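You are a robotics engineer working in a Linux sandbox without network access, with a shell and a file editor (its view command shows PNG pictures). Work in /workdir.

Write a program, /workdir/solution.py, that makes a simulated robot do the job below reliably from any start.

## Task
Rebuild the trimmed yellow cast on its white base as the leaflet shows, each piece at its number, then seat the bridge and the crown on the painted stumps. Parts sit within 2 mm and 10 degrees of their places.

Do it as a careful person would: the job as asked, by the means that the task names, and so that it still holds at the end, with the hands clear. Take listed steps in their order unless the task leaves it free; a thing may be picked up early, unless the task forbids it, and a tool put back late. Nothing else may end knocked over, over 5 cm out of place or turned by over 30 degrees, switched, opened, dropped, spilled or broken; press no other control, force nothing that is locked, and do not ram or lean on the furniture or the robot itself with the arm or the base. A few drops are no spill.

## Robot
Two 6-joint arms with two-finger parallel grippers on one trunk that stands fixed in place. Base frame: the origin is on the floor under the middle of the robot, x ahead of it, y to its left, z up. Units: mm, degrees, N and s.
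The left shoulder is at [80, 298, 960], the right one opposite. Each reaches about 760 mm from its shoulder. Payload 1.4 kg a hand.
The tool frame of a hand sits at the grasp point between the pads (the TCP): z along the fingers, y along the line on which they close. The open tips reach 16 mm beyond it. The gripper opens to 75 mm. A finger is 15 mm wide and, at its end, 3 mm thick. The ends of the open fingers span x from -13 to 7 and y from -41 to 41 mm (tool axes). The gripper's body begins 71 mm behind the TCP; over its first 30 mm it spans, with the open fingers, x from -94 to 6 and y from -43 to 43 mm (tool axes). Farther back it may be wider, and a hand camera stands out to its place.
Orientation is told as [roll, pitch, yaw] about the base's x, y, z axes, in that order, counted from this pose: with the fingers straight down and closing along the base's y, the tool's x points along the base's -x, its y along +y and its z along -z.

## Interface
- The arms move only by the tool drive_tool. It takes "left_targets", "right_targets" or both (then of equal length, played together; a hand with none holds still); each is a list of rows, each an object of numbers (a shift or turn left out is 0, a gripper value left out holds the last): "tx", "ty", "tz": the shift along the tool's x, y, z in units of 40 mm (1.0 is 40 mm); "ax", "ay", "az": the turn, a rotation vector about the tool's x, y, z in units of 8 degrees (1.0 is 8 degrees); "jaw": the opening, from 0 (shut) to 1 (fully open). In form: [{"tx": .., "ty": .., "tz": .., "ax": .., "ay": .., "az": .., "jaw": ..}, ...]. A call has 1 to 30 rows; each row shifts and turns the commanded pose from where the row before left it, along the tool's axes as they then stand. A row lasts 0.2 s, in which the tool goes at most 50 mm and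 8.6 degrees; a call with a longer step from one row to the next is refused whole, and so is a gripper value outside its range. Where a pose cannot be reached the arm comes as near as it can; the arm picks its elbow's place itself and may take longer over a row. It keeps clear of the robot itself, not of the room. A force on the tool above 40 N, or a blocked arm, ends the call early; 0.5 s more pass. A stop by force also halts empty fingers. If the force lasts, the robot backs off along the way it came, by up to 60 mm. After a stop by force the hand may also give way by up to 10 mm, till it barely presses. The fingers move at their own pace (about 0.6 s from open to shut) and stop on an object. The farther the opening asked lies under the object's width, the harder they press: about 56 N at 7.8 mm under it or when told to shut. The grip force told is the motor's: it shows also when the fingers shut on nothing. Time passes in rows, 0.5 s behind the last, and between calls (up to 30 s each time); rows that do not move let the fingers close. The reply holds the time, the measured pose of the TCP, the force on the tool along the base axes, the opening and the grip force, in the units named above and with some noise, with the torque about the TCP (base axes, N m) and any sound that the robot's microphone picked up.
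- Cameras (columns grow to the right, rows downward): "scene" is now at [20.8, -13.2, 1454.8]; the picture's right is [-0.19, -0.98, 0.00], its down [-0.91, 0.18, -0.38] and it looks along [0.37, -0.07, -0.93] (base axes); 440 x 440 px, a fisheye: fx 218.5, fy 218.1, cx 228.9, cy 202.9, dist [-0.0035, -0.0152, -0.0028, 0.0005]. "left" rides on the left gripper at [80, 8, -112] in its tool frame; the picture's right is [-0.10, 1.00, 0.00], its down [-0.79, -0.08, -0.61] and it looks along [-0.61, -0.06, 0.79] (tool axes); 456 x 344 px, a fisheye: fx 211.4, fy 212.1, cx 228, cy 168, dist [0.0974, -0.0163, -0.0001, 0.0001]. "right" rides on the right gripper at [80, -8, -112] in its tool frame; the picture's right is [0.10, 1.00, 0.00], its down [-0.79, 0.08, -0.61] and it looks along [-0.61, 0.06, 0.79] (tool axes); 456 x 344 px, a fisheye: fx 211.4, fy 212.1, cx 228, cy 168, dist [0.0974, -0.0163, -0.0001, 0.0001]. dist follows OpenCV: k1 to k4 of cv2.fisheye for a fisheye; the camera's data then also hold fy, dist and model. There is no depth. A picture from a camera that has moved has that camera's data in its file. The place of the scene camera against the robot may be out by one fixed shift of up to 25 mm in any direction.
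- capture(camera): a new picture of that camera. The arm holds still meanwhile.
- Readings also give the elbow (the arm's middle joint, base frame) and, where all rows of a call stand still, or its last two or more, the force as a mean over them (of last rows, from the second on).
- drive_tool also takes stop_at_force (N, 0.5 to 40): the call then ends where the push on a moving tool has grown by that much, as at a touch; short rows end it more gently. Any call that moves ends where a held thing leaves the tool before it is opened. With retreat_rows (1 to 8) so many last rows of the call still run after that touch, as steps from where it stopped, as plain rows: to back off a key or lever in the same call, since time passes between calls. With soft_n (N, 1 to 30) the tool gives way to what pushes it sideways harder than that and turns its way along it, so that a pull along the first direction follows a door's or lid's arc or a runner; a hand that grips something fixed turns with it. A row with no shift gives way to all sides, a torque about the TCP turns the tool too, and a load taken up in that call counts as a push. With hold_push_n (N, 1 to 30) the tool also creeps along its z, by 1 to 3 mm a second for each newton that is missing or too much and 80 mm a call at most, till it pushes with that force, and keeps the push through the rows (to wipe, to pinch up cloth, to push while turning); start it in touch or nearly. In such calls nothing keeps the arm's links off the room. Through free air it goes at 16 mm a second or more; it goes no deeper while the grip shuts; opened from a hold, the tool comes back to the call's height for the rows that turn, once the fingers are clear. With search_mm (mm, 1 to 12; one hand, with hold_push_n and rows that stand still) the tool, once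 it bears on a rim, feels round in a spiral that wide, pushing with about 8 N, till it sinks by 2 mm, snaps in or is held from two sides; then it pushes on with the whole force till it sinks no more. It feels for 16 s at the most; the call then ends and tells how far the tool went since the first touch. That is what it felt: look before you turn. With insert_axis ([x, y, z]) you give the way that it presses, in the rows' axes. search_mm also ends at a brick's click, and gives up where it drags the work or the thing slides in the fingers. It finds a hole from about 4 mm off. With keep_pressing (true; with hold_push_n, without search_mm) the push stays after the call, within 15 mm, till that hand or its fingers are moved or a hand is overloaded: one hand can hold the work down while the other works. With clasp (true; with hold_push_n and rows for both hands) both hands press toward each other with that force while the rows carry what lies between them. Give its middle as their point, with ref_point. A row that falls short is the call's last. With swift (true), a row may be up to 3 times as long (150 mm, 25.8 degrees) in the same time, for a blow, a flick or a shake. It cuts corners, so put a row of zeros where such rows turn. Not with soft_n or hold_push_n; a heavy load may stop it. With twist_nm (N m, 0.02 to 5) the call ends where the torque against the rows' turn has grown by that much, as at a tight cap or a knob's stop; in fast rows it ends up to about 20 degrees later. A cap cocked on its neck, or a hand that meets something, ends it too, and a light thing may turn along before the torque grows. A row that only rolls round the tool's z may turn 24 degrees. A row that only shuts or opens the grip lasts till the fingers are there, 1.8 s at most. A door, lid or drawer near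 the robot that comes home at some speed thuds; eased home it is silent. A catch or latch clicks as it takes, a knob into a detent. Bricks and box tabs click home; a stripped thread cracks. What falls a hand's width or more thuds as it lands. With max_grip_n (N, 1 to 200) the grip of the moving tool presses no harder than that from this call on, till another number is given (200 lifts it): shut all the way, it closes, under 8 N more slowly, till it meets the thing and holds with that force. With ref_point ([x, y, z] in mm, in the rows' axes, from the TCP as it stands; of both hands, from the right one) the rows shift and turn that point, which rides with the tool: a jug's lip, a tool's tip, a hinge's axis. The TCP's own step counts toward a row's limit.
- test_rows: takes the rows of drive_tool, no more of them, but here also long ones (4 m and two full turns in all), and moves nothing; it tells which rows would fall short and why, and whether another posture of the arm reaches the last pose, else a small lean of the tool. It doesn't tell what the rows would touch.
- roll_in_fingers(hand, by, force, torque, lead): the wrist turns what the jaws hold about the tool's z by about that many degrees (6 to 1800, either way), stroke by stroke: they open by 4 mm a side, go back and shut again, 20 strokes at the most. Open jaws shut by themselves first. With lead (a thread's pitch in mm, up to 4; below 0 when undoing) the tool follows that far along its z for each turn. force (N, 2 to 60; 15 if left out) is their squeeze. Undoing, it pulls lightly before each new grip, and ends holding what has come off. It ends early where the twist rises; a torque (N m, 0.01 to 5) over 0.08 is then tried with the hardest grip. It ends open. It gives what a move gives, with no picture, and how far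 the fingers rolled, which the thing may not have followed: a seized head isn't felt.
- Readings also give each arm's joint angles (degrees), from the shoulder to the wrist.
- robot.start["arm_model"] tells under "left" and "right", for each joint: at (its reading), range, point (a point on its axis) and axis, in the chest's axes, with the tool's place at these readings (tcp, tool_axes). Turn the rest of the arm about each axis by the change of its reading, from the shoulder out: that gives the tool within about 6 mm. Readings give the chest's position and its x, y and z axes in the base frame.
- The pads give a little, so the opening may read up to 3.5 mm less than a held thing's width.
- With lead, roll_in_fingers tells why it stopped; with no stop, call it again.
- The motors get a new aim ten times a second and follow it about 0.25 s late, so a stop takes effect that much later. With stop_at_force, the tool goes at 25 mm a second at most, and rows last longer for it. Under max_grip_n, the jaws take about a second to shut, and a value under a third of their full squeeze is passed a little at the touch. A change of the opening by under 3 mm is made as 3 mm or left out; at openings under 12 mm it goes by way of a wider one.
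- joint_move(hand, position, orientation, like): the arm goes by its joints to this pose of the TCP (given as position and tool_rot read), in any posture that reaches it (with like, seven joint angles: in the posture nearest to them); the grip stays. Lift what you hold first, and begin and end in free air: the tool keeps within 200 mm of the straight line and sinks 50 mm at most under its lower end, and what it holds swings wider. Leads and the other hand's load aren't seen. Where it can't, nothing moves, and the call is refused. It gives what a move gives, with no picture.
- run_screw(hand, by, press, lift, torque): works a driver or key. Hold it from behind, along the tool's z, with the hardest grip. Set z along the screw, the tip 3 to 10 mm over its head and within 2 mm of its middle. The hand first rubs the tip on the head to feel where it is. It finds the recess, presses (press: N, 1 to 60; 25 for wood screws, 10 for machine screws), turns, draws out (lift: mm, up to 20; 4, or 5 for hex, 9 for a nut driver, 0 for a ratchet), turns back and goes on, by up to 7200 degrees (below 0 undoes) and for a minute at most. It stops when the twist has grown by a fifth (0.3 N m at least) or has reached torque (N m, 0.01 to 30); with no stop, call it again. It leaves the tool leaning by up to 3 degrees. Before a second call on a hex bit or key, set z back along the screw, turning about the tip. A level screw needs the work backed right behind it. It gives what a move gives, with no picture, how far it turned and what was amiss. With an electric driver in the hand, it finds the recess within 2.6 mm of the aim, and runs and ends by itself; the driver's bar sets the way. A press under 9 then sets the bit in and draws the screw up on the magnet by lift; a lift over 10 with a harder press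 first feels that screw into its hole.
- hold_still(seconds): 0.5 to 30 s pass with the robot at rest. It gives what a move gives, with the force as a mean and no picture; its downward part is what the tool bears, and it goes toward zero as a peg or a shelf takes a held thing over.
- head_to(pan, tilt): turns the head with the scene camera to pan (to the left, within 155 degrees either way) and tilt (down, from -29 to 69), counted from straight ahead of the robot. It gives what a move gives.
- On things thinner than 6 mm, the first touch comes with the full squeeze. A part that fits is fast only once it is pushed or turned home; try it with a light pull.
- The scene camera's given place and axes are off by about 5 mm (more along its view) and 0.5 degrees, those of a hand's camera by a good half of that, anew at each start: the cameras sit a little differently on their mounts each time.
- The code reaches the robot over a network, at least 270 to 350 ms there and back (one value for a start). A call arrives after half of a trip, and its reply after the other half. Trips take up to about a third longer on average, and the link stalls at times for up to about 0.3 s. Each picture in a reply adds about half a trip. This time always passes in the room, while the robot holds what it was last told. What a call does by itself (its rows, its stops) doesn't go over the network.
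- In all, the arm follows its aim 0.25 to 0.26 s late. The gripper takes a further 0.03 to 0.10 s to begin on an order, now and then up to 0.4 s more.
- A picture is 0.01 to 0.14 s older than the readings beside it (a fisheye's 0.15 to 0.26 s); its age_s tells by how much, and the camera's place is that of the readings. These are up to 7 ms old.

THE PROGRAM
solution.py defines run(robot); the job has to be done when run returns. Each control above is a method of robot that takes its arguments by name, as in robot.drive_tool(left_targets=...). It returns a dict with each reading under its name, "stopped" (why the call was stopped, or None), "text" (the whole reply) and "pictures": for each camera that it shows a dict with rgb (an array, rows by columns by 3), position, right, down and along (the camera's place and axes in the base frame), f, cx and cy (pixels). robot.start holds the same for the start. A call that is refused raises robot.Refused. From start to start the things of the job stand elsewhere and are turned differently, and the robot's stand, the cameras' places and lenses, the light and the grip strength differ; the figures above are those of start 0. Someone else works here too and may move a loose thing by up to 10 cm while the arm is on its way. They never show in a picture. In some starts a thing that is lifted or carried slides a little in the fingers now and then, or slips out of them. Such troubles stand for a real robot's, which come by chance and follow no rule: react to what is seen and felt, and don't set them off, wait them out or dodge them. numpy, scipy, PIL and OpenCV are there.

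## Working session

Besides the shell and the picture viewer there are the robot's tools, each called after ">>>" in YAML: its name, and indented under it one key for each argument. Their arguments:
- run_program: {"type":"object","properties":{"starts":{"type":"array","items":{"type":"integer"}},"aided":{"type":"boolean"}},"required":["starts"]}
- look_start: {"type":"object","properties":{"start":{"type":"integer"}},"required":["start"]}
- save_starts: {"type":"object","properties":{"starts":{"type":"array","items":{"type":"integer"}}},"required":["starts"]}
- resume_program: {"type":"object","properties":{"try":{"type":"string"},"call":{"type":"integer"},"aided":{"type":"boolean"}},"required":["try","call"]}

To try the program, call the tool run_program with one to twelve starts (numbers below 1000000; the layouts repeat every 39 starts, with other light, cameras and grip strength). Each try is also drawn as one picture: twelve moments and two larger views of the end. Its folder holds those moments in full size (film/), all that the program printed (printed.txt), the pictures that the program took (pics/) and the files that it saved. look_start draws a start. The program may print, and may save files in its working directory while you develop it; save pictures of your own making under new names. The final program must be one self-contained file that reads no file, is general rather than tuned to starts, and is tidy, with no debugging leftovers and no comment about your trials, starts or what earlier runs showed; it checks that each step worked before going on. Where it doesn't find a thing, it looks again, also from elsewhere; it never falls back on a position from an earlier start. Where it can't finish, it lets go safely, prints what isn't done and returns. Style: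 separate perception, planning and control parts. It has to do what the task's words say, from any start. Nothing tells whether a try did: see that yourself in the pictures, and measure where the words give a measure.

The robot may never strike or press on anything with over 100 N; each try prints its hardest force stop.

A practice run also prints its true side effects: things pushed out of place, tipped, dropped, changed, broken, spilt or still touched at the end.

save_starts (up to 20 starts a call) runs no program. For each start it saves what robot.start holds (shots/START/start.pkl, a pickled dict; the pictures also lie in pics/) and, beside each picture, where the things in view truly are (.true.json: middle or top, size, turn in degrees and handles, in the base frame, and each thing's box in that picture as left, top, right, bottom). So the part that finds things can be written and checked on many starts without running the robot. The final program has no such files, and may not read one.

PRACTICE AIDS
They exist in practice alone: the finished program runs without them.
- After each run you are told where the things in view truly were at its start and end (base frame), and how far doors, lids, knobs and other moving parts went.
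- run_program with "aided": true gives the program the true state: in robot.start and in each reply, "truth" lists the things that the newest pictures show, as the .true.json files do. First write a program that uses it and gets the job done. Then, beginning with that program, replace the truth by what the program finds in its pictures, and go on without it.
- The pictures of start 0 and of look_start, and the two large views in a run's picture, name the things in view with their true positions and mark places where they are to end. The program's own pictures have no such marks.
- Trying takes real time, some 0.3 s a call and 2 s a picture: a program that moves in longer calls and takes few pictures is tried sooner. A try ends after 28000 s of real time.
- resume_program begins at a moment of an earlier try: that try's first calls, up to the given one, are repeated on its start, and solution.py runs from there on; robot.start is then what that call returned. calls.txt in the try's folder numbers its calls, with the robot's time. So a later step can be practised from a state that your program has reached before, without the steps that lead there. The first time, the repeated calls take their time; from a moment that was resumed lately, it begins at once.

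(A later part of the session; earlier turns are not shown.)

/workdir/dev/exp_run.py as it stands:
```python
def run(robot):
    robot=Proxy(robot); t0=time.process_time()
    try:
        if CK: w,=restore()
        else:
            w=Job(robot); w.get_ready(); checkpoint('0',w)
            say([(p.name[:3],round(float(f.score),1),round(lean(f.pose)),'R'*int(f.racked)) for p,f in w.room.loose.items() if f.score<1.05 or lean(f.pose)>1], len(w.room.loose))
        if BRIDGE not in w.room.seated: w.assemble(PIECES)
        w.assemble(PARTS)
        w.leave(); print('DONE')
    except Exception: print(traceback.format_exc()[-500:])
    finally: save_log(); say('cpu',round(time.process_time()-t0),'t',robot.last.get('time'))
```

```bash
cd /workdir && wc -l src/*.py dev/harness.py dev/exp_run.py && ls runs | tail -8
```

```text
   173 src/00_geometry.py
    78 src/10_kinematics.py
   237 src/20_models.py
   266 src/30_tracking.py
    94 src/35_finding.py
    91 src/40_calibration.py
   281 src/45_survey.py
    50 src/47_following.py
   110 src/50_room.py
    98 src/55_routes.py
   284 src/57_grips.py
   201 src/60_arm.py
   247 src/70_job.py
   333 src/75_handling.py
   139 src/80_run.py
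    38 dev/harness.py
    12 dev/exp_run.py
  2732 total
032_start4
033_start4
034_start4
035_start4
036_start0
036_start2
036_start5
036_start6
```

```bash
cd /workdir && cat src/75_handling.py
```

```text
# ======================================================================================
# Control: picking parts up, putting them down and seating them.
# ======================================================================================

@dataclass
class Hold:
    """A part in a hand: the grip that was meant, its pose in the tool's frame, and the opening that was read on it."""
    arm: Arm
    part: Part
    grip: np.ndarray
    pose: np.ndarray
    opening: float
    doubt: float

    @property
    def load(self):
        return apply(self.pose, self.part.hull)

    @property
    def foot(self):
        """The middle of the part's lower end, in the tool's frame."""
        return apply(self.pose, (0, 0, -self.part.foot))

    def tool_for(self, pose):
        return pose @ inverse(self.pose)


class Aim:
    """How far a held part's foot may truly be from where it is seen, given where it came to bear.

    Places are in the seat's frame, with z the height over being home. The sight of the foot errs
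    mostly along the line of sight; a landing beside the hole tells by how much.
    """

    def __init__(self, part, sight, doubt):
        self.entry, self.window = part.entry, 1.0 if part.foot else 0.75
        random = np.random.default_rng(0)
        errors = random.normal(size=(6000, 1)) * doubt * sight + random.normal(size=(6000, 3)) * (0.5, 0.5, 0.4)
        self.errors = errors * np.where(random.random((6000, 1)) < 0.2, 2.0, 1.0)
        self.belief = np.ones(len(errors)) / len(errors)
        self.lead = np.zeros(2)

    @property
    def place(self):
        """Where the foot had best be seen as it meets the hole."""
        marks = np.arange(-6, 6.1, 0.2)
        chances = ndimage.gaussian_filter(np.histogram2d(*-self.errors[:, :2].T, marks, weights=self.belief)[0], 3)
        cell = np.unravel_index(chances.argmax(), chances.shape)
        return np.r_[marks[list(cell)] + 0.1, self.entry - self.belief @ self.errors[:, 2]]

    def weigh(self, seen):
        """The belief after the foot was seen to bear somewhere."""
        true = seen + self.errors
        over = np.exp(-(np.linalg.norm(true[:, :2], axis=1) / (self.window + 0.15)) ** 4)
        height = true[:, 2] - self.entry
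        on_top = np.exp(-0.5 * (height / 0.5) ** 2) / 1.25
        sunk = ((height < 0) & (true[:, 2] > -0.8)) / (self.entry + 0.8)
        belief = self.belief * (over * (0.75 * sunk + 0.25 * on_top) + (1 - over) * (0.8 * on_top + 0.02 * sunk)
                                + 0.02 * (height > 0) + 1e-4)
        return belief / belief.sum()

    def height(self, seen):
        """How high over its home the part likely is."""
        return seen[2] + self.weigh(seen) @ self.errors[:, 2]

    def missed(self, seen, aimed):
        self.lead = np.clip(0.8 * self.lead + 0.3 * np.clip(aimed[:2] - seen[:2], -2, 2), -2, 2)
        self.belief = self.weigh(seen)


class Handler(Workplace):
    GRIP_FORCE = 25.0

    def __init__(self, robot):
        super().__init__(robot)
        self.hold = None

    def sight(self, arm, find, across, up, first=False):
        """Looks at a loose part that may be off by those spreads. Returns its find, and its pose as this very view has it."""
        view = replace(self.view(arm, find.part), shaded=True)
        if find.floor is None:
            base = self.base_in(view, self.room.base, (find.part.shape, find.pose), 3.5)
            return find, base @ inverse(self.room.base) @ find.pose
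        yaw = 0.3 if find.part is CROWN else 5.0 if first else 2.0
        for reach in (3 + 2 * across, 18):
            patch = Patch(find.seen_in(view), find.part.material, middle_of(np.vstack(find.lumps())), reach)
            seen, fit = refit(find, [view], [patch], across, up, 0.4, yaw)
            shot(arm, view, 'sight', [(find.part, fit.pose)], score=seen.score, support=fit.support, d=change_between(find.pose, fit.pose), guess=find, first=first) #DEV
            if seen.score > 0.6 and fit.support > 0.45 and not (first and lies_otherwise(seen, view)):
                self.room.loose[find.part] = seen
                return seen, turned_to(fit.pose, seen.pose, find.part.middle)
        self.room.lose(find.part, find.middle)
        raise Trouble("the %s is not where it was" % find.part.name)

    def feel_floor(self, arm, find, tool, opening):
        """Touches down beside a part with the open fingers, if there is room, to learn the height of what bears it."""
        if find.floor is not None:
            tool = lifted(tool, find.floor - tip_heights(tool, opening - PICK_PLAY))
            body, tips = self.room.clearance(lifted(tool, 4), opening, find.part)
            if body > 11 and tips > 1 and arm.kinematics.margin(arm.calibration.joints_for(tool)) > 2 and arm.lower(tool):
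                off = tip_heights(arm.tool, opening - PICK_PLAY) - find.floor + 0.3
                if off > 8:
                    raise Trouble("the fingers do not get down beside the %s" % find.part.name)
                return off
        return None

    def pick(self, find, arm, grip):
        """Takes a part with a grip and lifts it clear."""
        part, opening = find.part, grip.widths + PICK_PLAY
        tool = find.pose @ grip.poses
        rise = hover_rise(tool, part, find.pose)
        arm.jaw = opening / FULL_OPENING
        self.travel(arm, arm.calibration.joints_for(lifted(tool, rise)))
        arm.reset_command()
        planned, (find, pose) = find, self.sight(arm, find, 5, 2.5, True)
        if np.any(np.greater(separation(planned.pose, find.pose), (12, 15))):
            raise Trouble("the %s has been moved" % part.name)

        def goal():
            tool = pose @ grip.poses
            return turned_to(tool, arm.tool, PAD_MIDDLE) if separation(tool, arm.tool)[1] < 3.5 else tool

        for _ in range(3):
            arm.slide(lifted(goal(), rise - 10))
            _, pose = self.sight(arm, find, 2.5, 2.0)
            if np.linalg.norm(arm.miss(goal(), PAD_MIDDLE)[:2]) < 3:
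                break
        off = self.feel_floor(arm, find, goal(), opening)
        if off is not None:
            find, pose = self.sight(arm, find.raised(off), 3, 0.5)
        arm.slide(goal(), 5)
        closing = unit(arm.tool[:3, 1] * [1, 1, 0])
        axes = np.array([closing, np.cross(closing, (0, 0, 1)), (0, 0, 1)])
        allowed = np.array([2.0, 1.4, 1.2] if part in PIECES and lean(find.pose) < 1 else [2.0, 1.2, 0.8])
        for tries in range(7):
            _, pose = self.sight(arm, find, *((2.5, 2.0) if off is None else (1.5, 0.6)))
            miss = arm.miss(goal(), PAD_MIDDLE)
            excess = np.abs(axes @ miss[:3] / allowed).max()
            if excess < 1 + 0.15 * tries or tries == 6:
                break
            arm.nudge(miss, PAD_MIDDLE, (1, 1, 1.5, 0.25, 0.25, 0.25))
        if excess > 2.2:
            raise Trouble("the fingers do not get to the %s" % part.name)
        held = squared(inverse(arm.tool) @ pose, grip.poses)
        arm.set_fingers(0, 7, max_grip_n=self.GRIP_FORCE)
        say('pick', part.name, arm.hand, 'tilt', round(np.degrees(np.arcsin(tool[2, 0]))), 'off', off and round(off, 1), 'tries', tries, (axes@miss[:3]).round(1), 'w', round(grip.widths, 1), arm.opening, 'sc %.2f' % find.score) #DEV
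        if not -4 < arm.opening - grip.widths < 1.5:
            raise Trouble("the fingers do not hold the %s as meant" % part.name)
        del self.room.loose[part]
        self.hold = Hold(arm, part, grip.poses, held, arm.opening, 3.0 if off is None else 1.5)
        arm.rise(13, 4)
        arm.rise(24 - 10 * (not find.racked))
        self.hold.pose = self.watch_hold(self.view(arm))

    def watch_hold(self, view, cast=None):
        """Checks the held part in a view. Returns its pose in the tool's frame."""
        hold = self.hold
        if hold.arm.opening < hold.opening - 3.5:
            raise Trouble("the %s has left the fingers" % hold.part.name)
        bodies = [] if cast is None else [(cast_shape(tuple(self.room.seated)), cast)]
        local = in_frame(replace(view, shaded=True), hold.arm.tool, bodies)
        fit, score, slid = track_held(local, hold.part, hold.pose, -hold.arm.tool[2, :3])
        shot(hold.arm, view, 'held', [(hold.part, hold.arm.tool @ fit.pose)], cast=cast, seated=list(self.room.seated), score=score, support=fit.support, held=hold.pose, d=change_between(hold.pose, fit.pose)) #DEV
        if slid:
            say('slid', fmt(change_between(hold.pose, fit.pose))) #DEV
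            hold.pose, hold.doubt = fit.pose, 3.0
        return fit.pose

    def let_go(self, play):
        """Eases the grip off so that nothing is flung, opens the fingers by some play, and draws them up."""
        hold, self.hold = self.hold, None
        hold.arm.relax()
        hold.arm.set_fingers(hold.arm.opening + 1.7, 4)
        hold.arm.set_fingers(hold.opening + 1 + play)
        hold.arm.rise(hover_rise(hold.arm.tool, hold.part, hold.arm.tool @ hold.pose))

    def put_down(self, pose):
        """Sets the held part on the bench at a pose, and takes the hand's weight off it before letting go."""
        hold, arm = self.hold, self.hold.arm
        rest, pose = pose, poised(hold.part, pose)
        self.travel(arm, arm.calibration.joints_for(lifted(hold.tool_for(pose), 28)), hold.load)
        arm.reset_command()
        self.watch_hold(self.view(arm))
        hold.pose = squared(hold.pose, hold.grip)
        arm.slide(lifted(hold.tool_for(pose), 7))
        if not arm.lower(hold.tool_for(shift(*(arm.tool @ hold.pose - pose)[:2, 3], 0) @ pose)):
            raise Trouble("the %s does not meet the bench" % hold.part.name)
        point = hold.load[apply(arm.tool, hold.load)[:, 2].argmin()]
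        free = lifted(turned_to(arm.tool, hold.tool_for(pose), point), 1.3)
        for tries in range(6):
            miss = arm.miss(free, point)
            if abs(miss[2]) < 0.9 + 0.1 * tries and np.linalg.norm(miss[3:5]) < 0.6 + 0.1 * tries:
                break
            arm.nudge(miss, point, (0.1, 0.1, 1, 1, 1, 0.1))
        find = Find(hold.part, rest).moved_to(arm.tool @ hold.pose)
        say('put', round(lean(pose)), tries, fmt(change_between(pose, arm.tool @ hold.pose)), miss[2].round(1)) #DEV
        self.let_go(PICK_PLAY - 2)
        self.room.loose[find.part] = find
        self.room.map_heights()
        self.sight(arm, find, 3, 2.5, True)

    def base_in(self, view, guess, body, play):
        """The base's pose as a view has it, in which one more body may hide it."""
        fit = follow_base(in_frame(view, np.eye(4), [body]), guess, self.room.seated, play)
        note(kind='base', support=fit.support, evidence=fit.evidence, d=change_between(guess, fit.pose)) #DEV
        if fit.support < 0.5:
            shot(self.active, view, 'lost', [], cast=guess, seated=list(self.room.seated), support=fit.support) #DEV
            raise BaseMoved("the base is not where it was")
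        return fit.pose

    def watch_seat(self, base, play=2.5):
        """Looks at the held part and the base. Returns the base's pose as this view has it, and the part's in the tool."""
        hold, view = self.hold, self.view(self.hold.arm)
        base = self.base_in(view, base, (hold.part.shape, hold.arm.tool @ hold.pose), play)
        return base, self.watch_hold(view, base)

    def approach_seat(self, beside):
        """Brings the held part to just over a place beside its seat. Returns what watch_seat does."""
        hold, arm, part = self.hold, self.hold.arm, self.hold.part
        hover = Planner.SEAT_HOVER + part.foot - part.seat[2, 3]
        over = self.room.base @ part.seat @ shift(*beside, hover)
        self.travel(arm, arm.calibration.joints_for(hold.tool_for(over)), hold.load)
        arm.reset_command()
        base, held = self.watch_seat(self.room.base, 4.0)
        if separation(base, self.room.base)[0] > 6:
            self.room.base = shift(*base[:2, 3], BENCH + BASE_HEIGHT) @ turn("z", heading(base))
        for height in (part.entry + 13, part.entry + 4):
            for _ in range(3):
                before, goal = hold.pose, part.seat @ shift(*beside, height)
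                arm.slide(base @ goal @ inverse(held), 6)
                base, held = self.watch_seat(base)
                miss = arm.miss(base @ goal @ inverse(held), hold.foot)
                if np.linalg.norm(miss[:2]) < 3 and np.linalg.norm(miss[3:]) < 2.5 and hold.pose is before:
                    break
        return base, held

    def insert(self):
        """Touches the held part down beside its seat, pecks it in and presses it home."""
        hold, arm, part = self.hold, self.hold.arm, self.hold.part
        beside = landing_beside(part, self.room.seated)
        base, held = self.approach_seat(beside)

        def seen():
            return apply(inverse(base @ part.seat) @ arm.tool @ held, (0, 0, -part.foot)) + [0, 0, part.foot]

        sight = unit((inverse(base @ part.seat) @ arm.tool)[:3, :3] @ (hold.foot - arm.calibration.mount[:3, 3]))
        aim, aimed, bearing, pose = Aim(part, sight, hold.doubt), np.r_[beside, part.entry], False, hold.pose
        line = '' #DEV
        for _ in range(20):
            arm.peck(arm.miss(base @ part.seat @ shift(*aimed + [*aim.lead, 0]) @ inverse(held), hold.foot), hold.foot, bearing)
            base, held = self.watch_seat(base)
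            if hold.pose is not pose:
                aim, pose = Aim(part, sight, hold.doubt), hold.pose
            bearing = True
            line += ' %s' % seen().round(1) #DEV
            if aim.height(seen()) < part.entry - 1.0:
                for force in (6, 11, 16):
                    before = seen()[2]
                    arm.press(force, hold.foot)
                    base, held = self.watch_seat(base)
                    line += ' P%s' % seen().round(1) #DEV
                    if force > 6 and (aim.height(seen()) < 0.8 or before - seen()[2] < 0.4):
                        break
                tips = apply(inverse(base) @ arm.tool, PAD_CORNERS)[:, 2].min()
                deep = aim.height(seen()) < (0.5 if tips > 2 else 0.65) * part.entry
                if deep and np.linalg.norm(seen()[:2] - aim.place[:2]) < 2.5:
                    say('in', line, 'aim', aim.place.round(1), 'h %.1f' % aim.height(seen()), fmt(to_twist(inverse(base @ part.seat) @ arm.tool @ held))[3:]) #DEV
                    return self.let_go(RELEASE_PLAY - 1)
                aim.missed(seen(), seen())
                arm.relax()
                arm.rise(aim.place[2] + 3 - seen()[2], 4)
                base, held = self.watch_seat(base)
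                bearing = False
            else:
                aim.missed(seen(), aimed)
            aimed = aim.place
        say('out', line) #DEV
        raise Stuck("the %s does not go in" % part.name)

    def side_view(self, part, others=()):
        """A near, low view of a part's seat, from another side than the other views."""
        seat = self.room.base @ part.seat
        point = apply(seat, (0, 0, 4))
        sides = [unit(view.camera[:3, 3] - point) for view in others]
        return self.close_view(point, lambda d: 2 * np.abs(d[..., 2] - 0.5) + 0.7 * np.maximum(0.7 + d @ seat[:3, 1], 0)
                               + sum(2 * np.maximum(d @ side - 0.5, 0) for side in sides))

    def push_home(self, part):
        """Presses on top of a part in its seat with the shut fingers."""
        room, corners = self.room, part.shape.corners
        top = np.r_[0, 0, corners[np.linalg.norm(corners[:, :2], axis=1) < 6, 2].max()]
        tools = upright_tool(*(a.ravel() for a in np.meshgrid(np.arange(0, 360, 15), np.arange(-40, 21, 8))))
        points = np.c_[np.clip(-40 * tools[:, 2, 0], -5, 6), np.zeros(len(tools)), np.full(len(tools), 16.0)]
        tools[:, :3, 3] = apply(room.base @ part.seat, top) - np.einsum("nij,nj->ni", tools[:, :3, :3], points)
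        costs = reach_costs([arm.calibration for arm in self.arms], tools, (0, 25)) + 2 * (1 + tools[:, 2, 2])
        add_crowding(room, part, costs, tools, np.zeros(len(tools)), -0.5, 2.5)
        index, best = np.unravel_index(costs.argmin(), costs.shape)
        if not np.isfinite(costs[index, best]):
            raise Trouble("no hand can press on the %s" % part.name)
        arm, tool, base = self.arms[index], inverse(room.base) @ tools[best], room.base
        arm.jaw = 0.0
        self.travel(arm, arm.calibration.joints_for(lifted(base @ tool, 25)))
        arm.reset_command()
        for height in (12, 7):
            base = follow_base(self.view(arm), base, set_in_order(room.seated + [part]), 3).pose
            arm.slide(lifted(base @ tool, height))
        if arm.lower(base @ tool):
            arm.press(12, points[best], 0.6)
            arm.relax()
        arm.rise(25)

    def check_seat(self, part):
        """Makes sure that a part sits right, pressing it home if it is high; else it counts as loose again."""
        room, views, pushes = self.room, [], 0
        while True:
            views.append(self.side_view(part, views))
            offset, score = fit_seated(views, room.base, part, room.seated)
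            shot(self.active, views[-1], 'check', [(part, room.base @ part.seat @ offset)], cast=room.base, seated=list(room.seated), score=score, d=to_twist(offset)) #DEV
            say('check', fmt(to_twist(offset))[2:], round(score, 2)) #DEV
            if sits_right(offset, score, 1.8 if pushes else 1.1):
                room.seated = set_in_order(room.seated + [part])
                return
            if len(views) > 1:
                if not sits_right(offset, score, part.entry - 1, 15) or pushes == 2:
                    break
                self.push_home(part)
                views, pushes = [], pushes + 1
        room.seated = [other for other in room.seated if other is not part]
        room.lose(part, (room.base @ part.seat)[:3, 3])
        if sits_right(offset, score, np.inf, 180):
            room.loose[part] = Find(part, room.base @ part.seat @ offset, floor=None)
```

```bash
cd /workdir && cat src/47_following.py src/60_arm.py src/80_run.py
```

```text
# ======================================================================================
# Perception: following a part into the fingers and onto its seat.
# ======================================================================================

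def in_frame(view, frame, more=()):
    """A view in another frame, with more bodies that may hide things."""
    bodies = [(shape, inverse(frame) @ pose) for shape, pose in list(view.others) + list(more)]
    return replace(view, camera=inverse(frame) @ view.camera, others=bodies)


def track_held(view, part, held, down):
    """Fits a held part in a view in the tool's frame. Returns the fit, its score, and whether the part has slid.

    One view hardly tells how far off a part is, so it is taken to slide mostly downward.
    """
    steady = fit_shape(part.shape, held, information((0.4, 0.4, 0.4), (1.0, 0.6, 2.0)), [view], (3, 2))
    scores, fits = [agreement(part, steady, [view])], [steady]
    down = unit(down * [1, 0, 1])
    prior = information(1.0, (2, 3, 3))
    prior[:3, :3] = np.linalg.inv(np.diag([1.0, 0.3, 1.0]) + 9 * np.outer(down, down))
    for drop, angle in itertools.product((0, 3, 7), (0,) if steady.support > 0.45 else (0, -14, 14, -28, 28)):
        guess = shift(*PAD_MIDDLE + drop * down) @ turn("y", angle) @ shift(*-PAD_MIDDLE) @ held
        fits.append(fit_shape(part.shape, guess, prior, [view], (5, 3, 2)))
        scores.append(agreement(part, fits[-1], [view]) - 0.1 - 0.005 * abs(angle))
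    best = int(np.argmax(scores))
    note(kind='held',steady=(steady.support,scores[0],change_between(held,steady.pose)),free=(max(scores[1:]),change_between(held,fits[1+np.argmax(scores[1:])].pose)),slid=best>0) #DEV
    return fits[best], scores[best], best > 0


def fit_seated(views, base, part, seated):
    """Fits a part where it should sit. Returns its pose in the frame of its seat, and how well that agrees."""
    others, local = [other for other in seated if other is not part], []
    for view in (replace(view, steadiness=information(1e-3, 1e-3)) for view in views):
        fit = follow_base(in_frame(view, np.eye(4), [(part.shape, base @ part.seat)]), base, others, 3.5)
        if fit.support > 0.5:
            local.append(in_frame(view, fit.pose @ part.seat, [(cast_shape(tuple(others)), fit.pose)]))
            local[-1].steadiness = information(0.04, 0.1)
    if not local:
        raise BaseMoved("the base is not where it was")
    prior = information((0.02, 0.02, 2.0), (0.3, 2.0 if part is BRIDGE else 0.3, 0.3))
    fits = [fit_shape(part.shape, shift(0, 0, height), prior, local, (4, 3, 2)) for height in np.linspace(0, part.entry, 4)]
    scores = [agreement(part, fit, local) - 0.004 * fit.pose[2, 3] for fit in fits]
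    return fits[np.argmax(scores)].pose, max(scores)


def sits_right(offset, score, height=1.1, angle=7.0):
    """Whether a fit on its seat shows a part there, no higher or more askew than that."""
    return score > 0.85 and offset[2, 3] < height and separation(np.eye(4), offset)[1] < angle


# ======================================================================================
# Control: one arm.
# ======================================================================================

class Arm:
    """Moves an arm along paths of joints, making up for their softness, friction and play."""

    STIFFNESS = np.array([80, 80, 80, 10, 10, 10.0])
    LAG = np.array([0.30, 0.72, 0.62, 0.55, 0.42, 0.40])
    SAG = np.array([0.0, 0.12, 0.08, -0.03, 0.0, 0.0])
    PLAY = np.array([0.24, 0.0, 0.0, 0.0, 0.05, 0.04])
    LEAST_STEP = np.array([0.18, 0.35, 0.40, 0.40, 0.32, 0.22])
    SCATTER = np.array([0.16, 0.17, 0.22, 0.17, 0.14, 0.12])

    def __init__(self, robot, hand):
        self.robot, self.hand = robot, hand
        self.calibration = Calibration(hand)
        self.kinematics = self.calibration.kinematics
        self.jaw = 1.0
        self.joints = None
        self._read(robot.start)
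        self.command = self.kinematics.forward(self.motors)

    def _read(self, reply, passed=()):
        """Takes the motors' angles; the joints trail them through their play."""
        axes = Rotation.from_euler("xyz", reply[self.hand + "_tool_rot"], degrees=True).as_matrix()
        self.motors = self.kinematics.solve(make_pose(axes @ FINGERS_DOWN[:3, :3], reply[self.hand + "_position"]))
        joints = self.motors if self.joints is None else self.joints
        for command in passed:
            joints = np.clip(joints, command - self.LAG - self.PLAY, command + self.LAG + self.PLAY)
        self.joints = np.clip(joints, self.motors - self.PLAY, self.motors + self.PLAY)
        self.opening = reply[self.hand + "_width"]
        self.reply = reply

    @property
    def tool(self):
        return self.calibration.tool(self.joints)

    @property
    def relaxed(self):
        """The command under which no joint is pulled from where it is."""
        return self.motors - self.SAG

    def reset_command(self):
        """Makes the commanded pose known again, by commanding the pose that is read."""
        command = self.kinematics.forward(self.relaxed)
        angles = Rotation.from_matrix(command[:3, :3] @ FINGERS_DOWN[:3, :3]).as_euler("xyz", degrees=True)
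        try:
            self._read(self.robot.joint_move(hand=self.hand, position=command[:3, 3].tolist(), orientation=angles.tolist()))
        except self.robot.Refused:
            say('REFUSED', self.motors.round()) #DEV
            if np.abs(self.kinematics.solve(self.command) - self.motors).max() < 2:
                return
        self.command = command

    def look(self):
        picture = Picture(self.robot.capture(camera=self.hand)["pictures"][self.hand], self.calibration.white)
        motors = self.kinematics.solve(picture.camera @ inverse(self.calibration.nominal_mount))
        self.motors, self.joints = motors, np.clip(self.joints, motors - self.PLAY, motors + self.PLAY)
        picture.joints, picture.opening = self.joints, self.opening
        picture.camera = self.calibration.camera(self.joints)
        return picture

    def send(self, commands, **options):
        """Plays commanded joints, a row each, or more where the step is too long."""
        poses = [self.command]
        for pose in self.kinematics.forward(np.asarray(commands)):
            count = int(np.max(np.divide(separation(poses[-1], pose), (48, 8.2)))) + 1
            poses += [between(poses[-1], pose, (k + 1) / count) for k in range(count)]
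        for first in range(0, len(poses) - 1, 30):
            batch, rows = poses[first:first + 31], []
            for last, pose in zip(batch, batch[1:]):
                twist = to_twist(inverse(last) @ pose)
                steps = np.r_[twist[:3] / 40, np.degrees(twist[3:]) / 8].tolist()
                rows.append(dict(zip(("tx", "ty", "tz", "ax", "ay", "az"), steps), jaw=self.jaw))
            reply = self.robot.drive_tool(**{self.hand + "_targets": rows}, **options)
            self._read(reply, () if reply["stopped"] else self.kinematics.solve(np.array(batch)))
            self.command = batch[-1]
            if 'short' in reply['text']: say('SHORT', reply['text'][reply['text'].index('short')-60:][:160]) #DEV
            if reply["stopped"]:
                self.reset_command()
                raise Trouble("the %s arm was stopped: %s" % (self.hand, reply["stopped"]))

    def led(self, path):
        """The commands that draw the joints along a path, and the one that lets them rest at its end."""
        steps = np.diff(np.vstack([self.joints, path]), axis=0)
        share = np.abs(steps).max(1, keepdims=True) / (np.abs(steps).max(1).sum() + 1e-9)
        ways = np.tanh((steps / (share + 1e-9) / 0.2) ** 3)
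        ends = path[-1] + self.PLAY * ways[-1] + (self.motors - self.joints) * (1 - np.abs(ways[-1]))
        return list(path + (self.LAG + self.PLAY) * ways + (self.motors - self.joints) * (1 - np.abs(ways)) - self.SAG), ends - self.SAG

    def paced(self, waypoints, speed):
        """Rows along straight stretches of joints, starting and ending gently; speed is in mm a row."""
        corners = np.vstack([self.joints, waypoints])
        fine = np.vstack([np.linspace(a, b, 12, endpoint=False) for a, b in zip(corners, corners[1:])] + [corners[-1:]])
        poses = self.kinematics.forward(fine)
        moves = np.linalg.norm(np.diff(poses[:, :3, 3], axis=0), axis=1)
        turns = Rotation.from_matrix(poses[1:, :3, :3] @ poses[:-1, :3, :3].transpose(0, 2, 1)).magnitude()
        way = np.r_[0, np.cumsum(np.maximum(moves / speed, np.degrees(turns) / min(7.0, speed / 3)) + 1e-9)]
        count = int(np.ceil(way[-1])) + 2
        pace = np.minimum(1, np.minimum(np.arange(1, count + 1), np.arange(count, 0, -1)) / 3)
        marks = np.cumsum(pace) / pace.sum() * way[-1]
        return np.array([np.interp(marks, way, column) for column in fine.T]).T

    def glide(self, waypoints, speed=38, rest=1):
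        if np.abs(self.kinematics.solve(self.command) - self.motors).max() > 7:
            self.reset_command()
        commands, end = self.led(self.paced(np.atleast_2d(waypoints), speed))
        self.send(commands + commands[-1:] + [end] * rest)

    def line_to(self, pose):
        return self.calibration.joints_for(np.array([between(self.tool, pose, f) for f in np.linspace(0, 1, 7)[1:]]))

    def slide(self, pose, speed=8):
        """Moves the tool straight to a pose, as far as the joints allow."""
        self.glide(np.clip(self.line_to(pose), self.kinematics.LOW, self.kinematics.HIGH), speed)

    def rise(self, height, speed=7):
        self.slide(shift(0, 0, height) @ self.tool, speed)

    def relax(self):
        self.send([self.relaxed])

    def lower(self, pose):
        """Lowers the tool gently to about a pose, until it bears on something. Returns whether it does."""
        self.slide(shift(0, 0, -2) @ pose, 4)
        while self.tool[2, 3] > pose[2, 3] - 12:
            height = self.tool[2, 3]
            self.slide(make_pose(pose[:3, :3], (*pose[:2, 3], height - 5)), 4)
            note(kind='lower',z=height-pose[2,3],moved=height-self.tool[2,3]) #DEV
            if height - self.tool[2, 3] < 1.8:
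                return True
        return False

    def set_fingers(self, opening, rows=3, **options):
        self.jaw = float(np.clip(opening / FULL_OPENING, 0, 1))
        self.send([self.relaxed] * rows, **options)

    def jacobian(self, point):
        return self.kinematics.jacobian(self.joints + self.calibration.offsets(self.joints), point)

    def load(self, force, point):
        """What to add to a command so that a point of the tool pushes down with a force (N)."""
        return np.degrees(np.degrees(self.jacobian(point)[2]) / 1000 * -force / self.STIFFNESS)

    def miss(self, pose, point):
        """The shift (mm) and the turn (degrees) that a point of the tool lacks to be at a pose."""
        change = change_between(self.tool @ shift(*point), pose @ shift(*point))
        return np.r_[change[:3], np.degrees(change[3:])]

    def small_step(self, change, point, weights, moving=(0, 0, 0, 0, 0, 0)):
        """The joints' step that best gives a point of the tool a small shift (mm) and turn (degrees).

        A joint either sticks or slips by some tenths of a degree, so only those move that help,
        besides those that are moving anyway. The first joint has too much play to be of use.
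        """
        jacobian, wanted = np.asarray(weights)[:, None] * self.jacobian(point), np.asarray(weights) * change
        best = (np.inf, np.zeros(6))
        for chosen in itertools.product((False,), *[(False, True)] * 5):
            chosen = np.logical_or(chosen, moving)
            columns, step = jacobian[:, chosen], np.zeros(6)
            step[chosen] = np.linalg.solve(columns.T @ columns + 0.05 * np.eye(chosen.sum()), columns.T @ wanted)
            doubt = np.hypot(0.7 * self.SCATTER, np.maximum(self.LEAST_STEP - np.abs(step), 0)) * (chosen & ~np.array(moving, bool))
            spread = jacobian * doubt * np.array([1, 1, 0 if any(moving) else 1, 1, 1, 1])[:, None]
            cost = ((wanted - jacobian @ step) ** 2).sum() + (spread ** 2).sum()
            if cost < best[0]:
                best = (cost, step)
        return best[1]

    def stepped(self, step):
        """The commands that draw the joints by a small step, and that let them rest there."""
        way = np.sign(step)
        rest = np.where(way == 0, self.motors, self.joints + step + self.PLAY * way) - self.SAG
        return rest + self.LAG * way, rest

    def nudge(self, change, point, weights):
        """One small step toward a shift and a turn of a point of the tool."""
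        drawn, rest = self.stepped(self.small_step(change, point, weights))
        self.send([(self.relaxed + drawn) / 2] + [drawn] * 3 + [rest])

    def peck(self, change, point, bearing):
        """Moves a point of the tool over a surface and sets it down with a light push; the shoulder does the lifting."""
        shoulder = np.eye(6)[1]
        step = self.small_step(change, point, (1, 1, 3, 0.25, 0.25, 0.25), shoulder)
        up = shoulder / self.jacobian(point)[2, 1]
        lead = np.sign(up) * self.LAG
        drawn, rest = self.stepped(step * (1 - shoulder))
        landing = rest + step * shoulder - lead
        rows = [self.relaxed + 2 * up + lead] * 2 if bearing else []
        high = step * shoulder + 2 * up + lead if bearing else 0
        self.send(rows + [drawn + high] * 2 + [rest + high] + [landing - 1.5 * up] * 2
                  + [landing + self.load(force, point) for force in (1.5, 3, 3, 3)])

    def press(self, force, point, shake=1.0):
        """Pushes down at a point of the tool, and shakes the wrist a little so that nothing jams."""
        pushing = self.relaxed + self.load(force, point)
        sways = [(0, 0, 0, *shake * size * np.array([np.cos(a), np.sin(a), np.cos(2 * a)]))
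                 for a, size in zip(np.arange(8) * np.pi / 2, (1, 1, 1, 1, 0.7, 0.7, 0.4, 0.4))]
        self.send([(self.relaxed + pushing) / 2, pushing] + [pushing + sway for sway in sways] + [pushing])


# ======================================================================================
# The job.
# ======================================================================================

class Job(Handler):
    def recover(self, trouble):
        """Draws the working hand clear after a step that went wrong, with its part if it still has it."""
        print("Trouble:", trouble)
        say(); budget() #DEV
        arm, hold = self.active, self.hold
        if arm is not None:
            arm.reset_command()
            if hold is not None and arm.opening < hold.opening - 3.5:
                self.hold = None
                self.room.lose(hold.part, arm.tool[:3, 3])
            if self.hold is None and 3 < arm.opening < 45 and arm.jaw == 0:
                arm.set_fingers(arm.opening + 1.7, 4)
                arm.set_fingers(arm.opening + RELEASE_PLAY)
            lowest = apply(arm.tool, PAD_CORNERS if self.hold is None else hold.load)[:, 2].min()
            floor = BENCH + (BASE_HEIGHT + 33 if self.room.from_base(arm.tool[:3, 3] * [1, 1, 0]) < 25 else 48)
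            if lowest < floor - 3:
                arm.rise(floor - lowest)
        if isinstance(trouble, BaseMoved):
            self.find_cast()
            self.room.map_heights()

    def persist(self, step, rounds, failure):
        """Takes a step until it works, drawing clear after each trouble."""
        trouble = None
        for _ in range(rounds):
            try:
                if trouble is not None:
                    self.recover(trouble)
                return step(trouble)
            except Hopeless:
                raise
            except (Trouble, self.robot.Refused) as error:
                trouble = error
        raise Hopeless("%s (%s)" % (failure, trouble))

    def get_ready(self):
        """Finds the base and the leaflet, calibrates the arms and finds the parts."""
        def find_base_and_arms(_):
            if self.active is not None:
                self.park(self.active)
            self.overview()
            self.calibrate()

        def find_parts(_):
            self.survey()
            self.find_parts()

        self.persist(find_base_and_arms, 4, "the base is not found")
        self.persist(find_parts, 3, "the bench cannot be surveyed")

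    def place(self, part):
        """Takes a part to its seat, changing the grip on the way or beginning again as often as need be."""
        shunned, give, released = [], 0.0, False

        def attempt(trouble):
            nonlocal give, released
            if isinstance(trouble, NoGrip):
                give = min(give + 0.7, 2.8)
                if self.hold is None and part in self.room.loose:
                    self.look_around(self.room.loose[part].middle)
            stuck = isinstance(trouble, Stuck)
            for _ in range(6):
                if released:
                    self.check_seat(part)
                    released = False
                    if part in self.room.seated:
                        return
                    raise Trouble("the %s does not sit right" % part.name)
                find = None if self.hold else self.room.loose.get(part) or self.seek(part)
                planner = Planner(part, self.room, [arm.calibration for arm in self.arms], shunned, give)
                if find:
                    index, grip = planner.first_grip(find)
                    shunned.append((index, grip.poses))
                    self.pick(find, self.arms[index], grip)
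                hold = self.hold
                stage = planner.destination(self.arms.index(hold.arm), squared(hold.pose, hold.grip), hold.opening + 1,
                                            hold.arm.tool[:3, 3], stuck and not find)
                if stage is None:
                    self.insert()
                    released = True
                else:
                    self.put_down(stage)
            raise Trouble("no grip on the %s has led to its seat" % part.name)

        self.persist(attempt, 14, "the %s is not seated" % part.name)

    def review(self, _=None):
        """Looks over the cast from three sides, and checks anew the parts that are in doubt."""
        room = self.room
        for group in ((PIECES[1], PIECES[0], PIECES[2], BRIDGE), (PIECES[3], PIECES[4]), (PIECES[5], PIECES[6], CROWN)):
            view = self.side_view(group[0])
            for part in set_in_order(set(group) & set(room.seated)):
                offset, score = fit_seated([view], room.base, part, room.seated)
                say('review', part.name[:5], fmt(to_twist(offset))[2], round(score, 2)) if not sits_right(offset, score) else 0 #DEV
                if not sits_right(offset, score):
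                    self.check_seat(part)

    def assemble(self, parts):
        """Seats those parts, till a look at the whole cast bears out that all of them are in place."""
        for _ in range(4):
            for part in parts:
                if part not in self.room.seated:
                    self.place(part)
                    checkpoint(str(PARTS.index(part) + 1), self) #DEV
            self.persist(self.review, 3, "the cast cannot be looked over")
            if all(part in self.room.seated for part in parts):
                return
        raise Hopeless("the parts do not stay in place")

    def leave(self, _=None):
        """Puts down what is still held, and parks the arm."""
        if self.hold is not None:
            hold, planner = self.hold, Planner(self.hold.part, self.room, [arm.calibration for arm in self.arms], give=2.8)
            self.put_down(planner.resting_place(self.arms.index(hold.arm), squared(hold.pose, hold.grip), hold.opening + 1))
        if self.active is not None:
            self.park(self.active)


def run(robot):
    job = Job(robot)
    try:
        job.get_ready()
        job.assemble(PIECES)
        job.assemble(PARTS)
    except Hopeless as trouble:
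        print("Given up:", trouble)
    try:
        job.persist(job.leave, 3, "the arm cannot be parked")
    except Hopeless as trouble:
        print("Given up:", trouble)
    missing = [part.name for part in PARTS if part not in job.room.seated]
    print("Not in place: " + ", ".join(missing) if missing else "The cast is rebuilt, with the bridge and the crown on it.")
```

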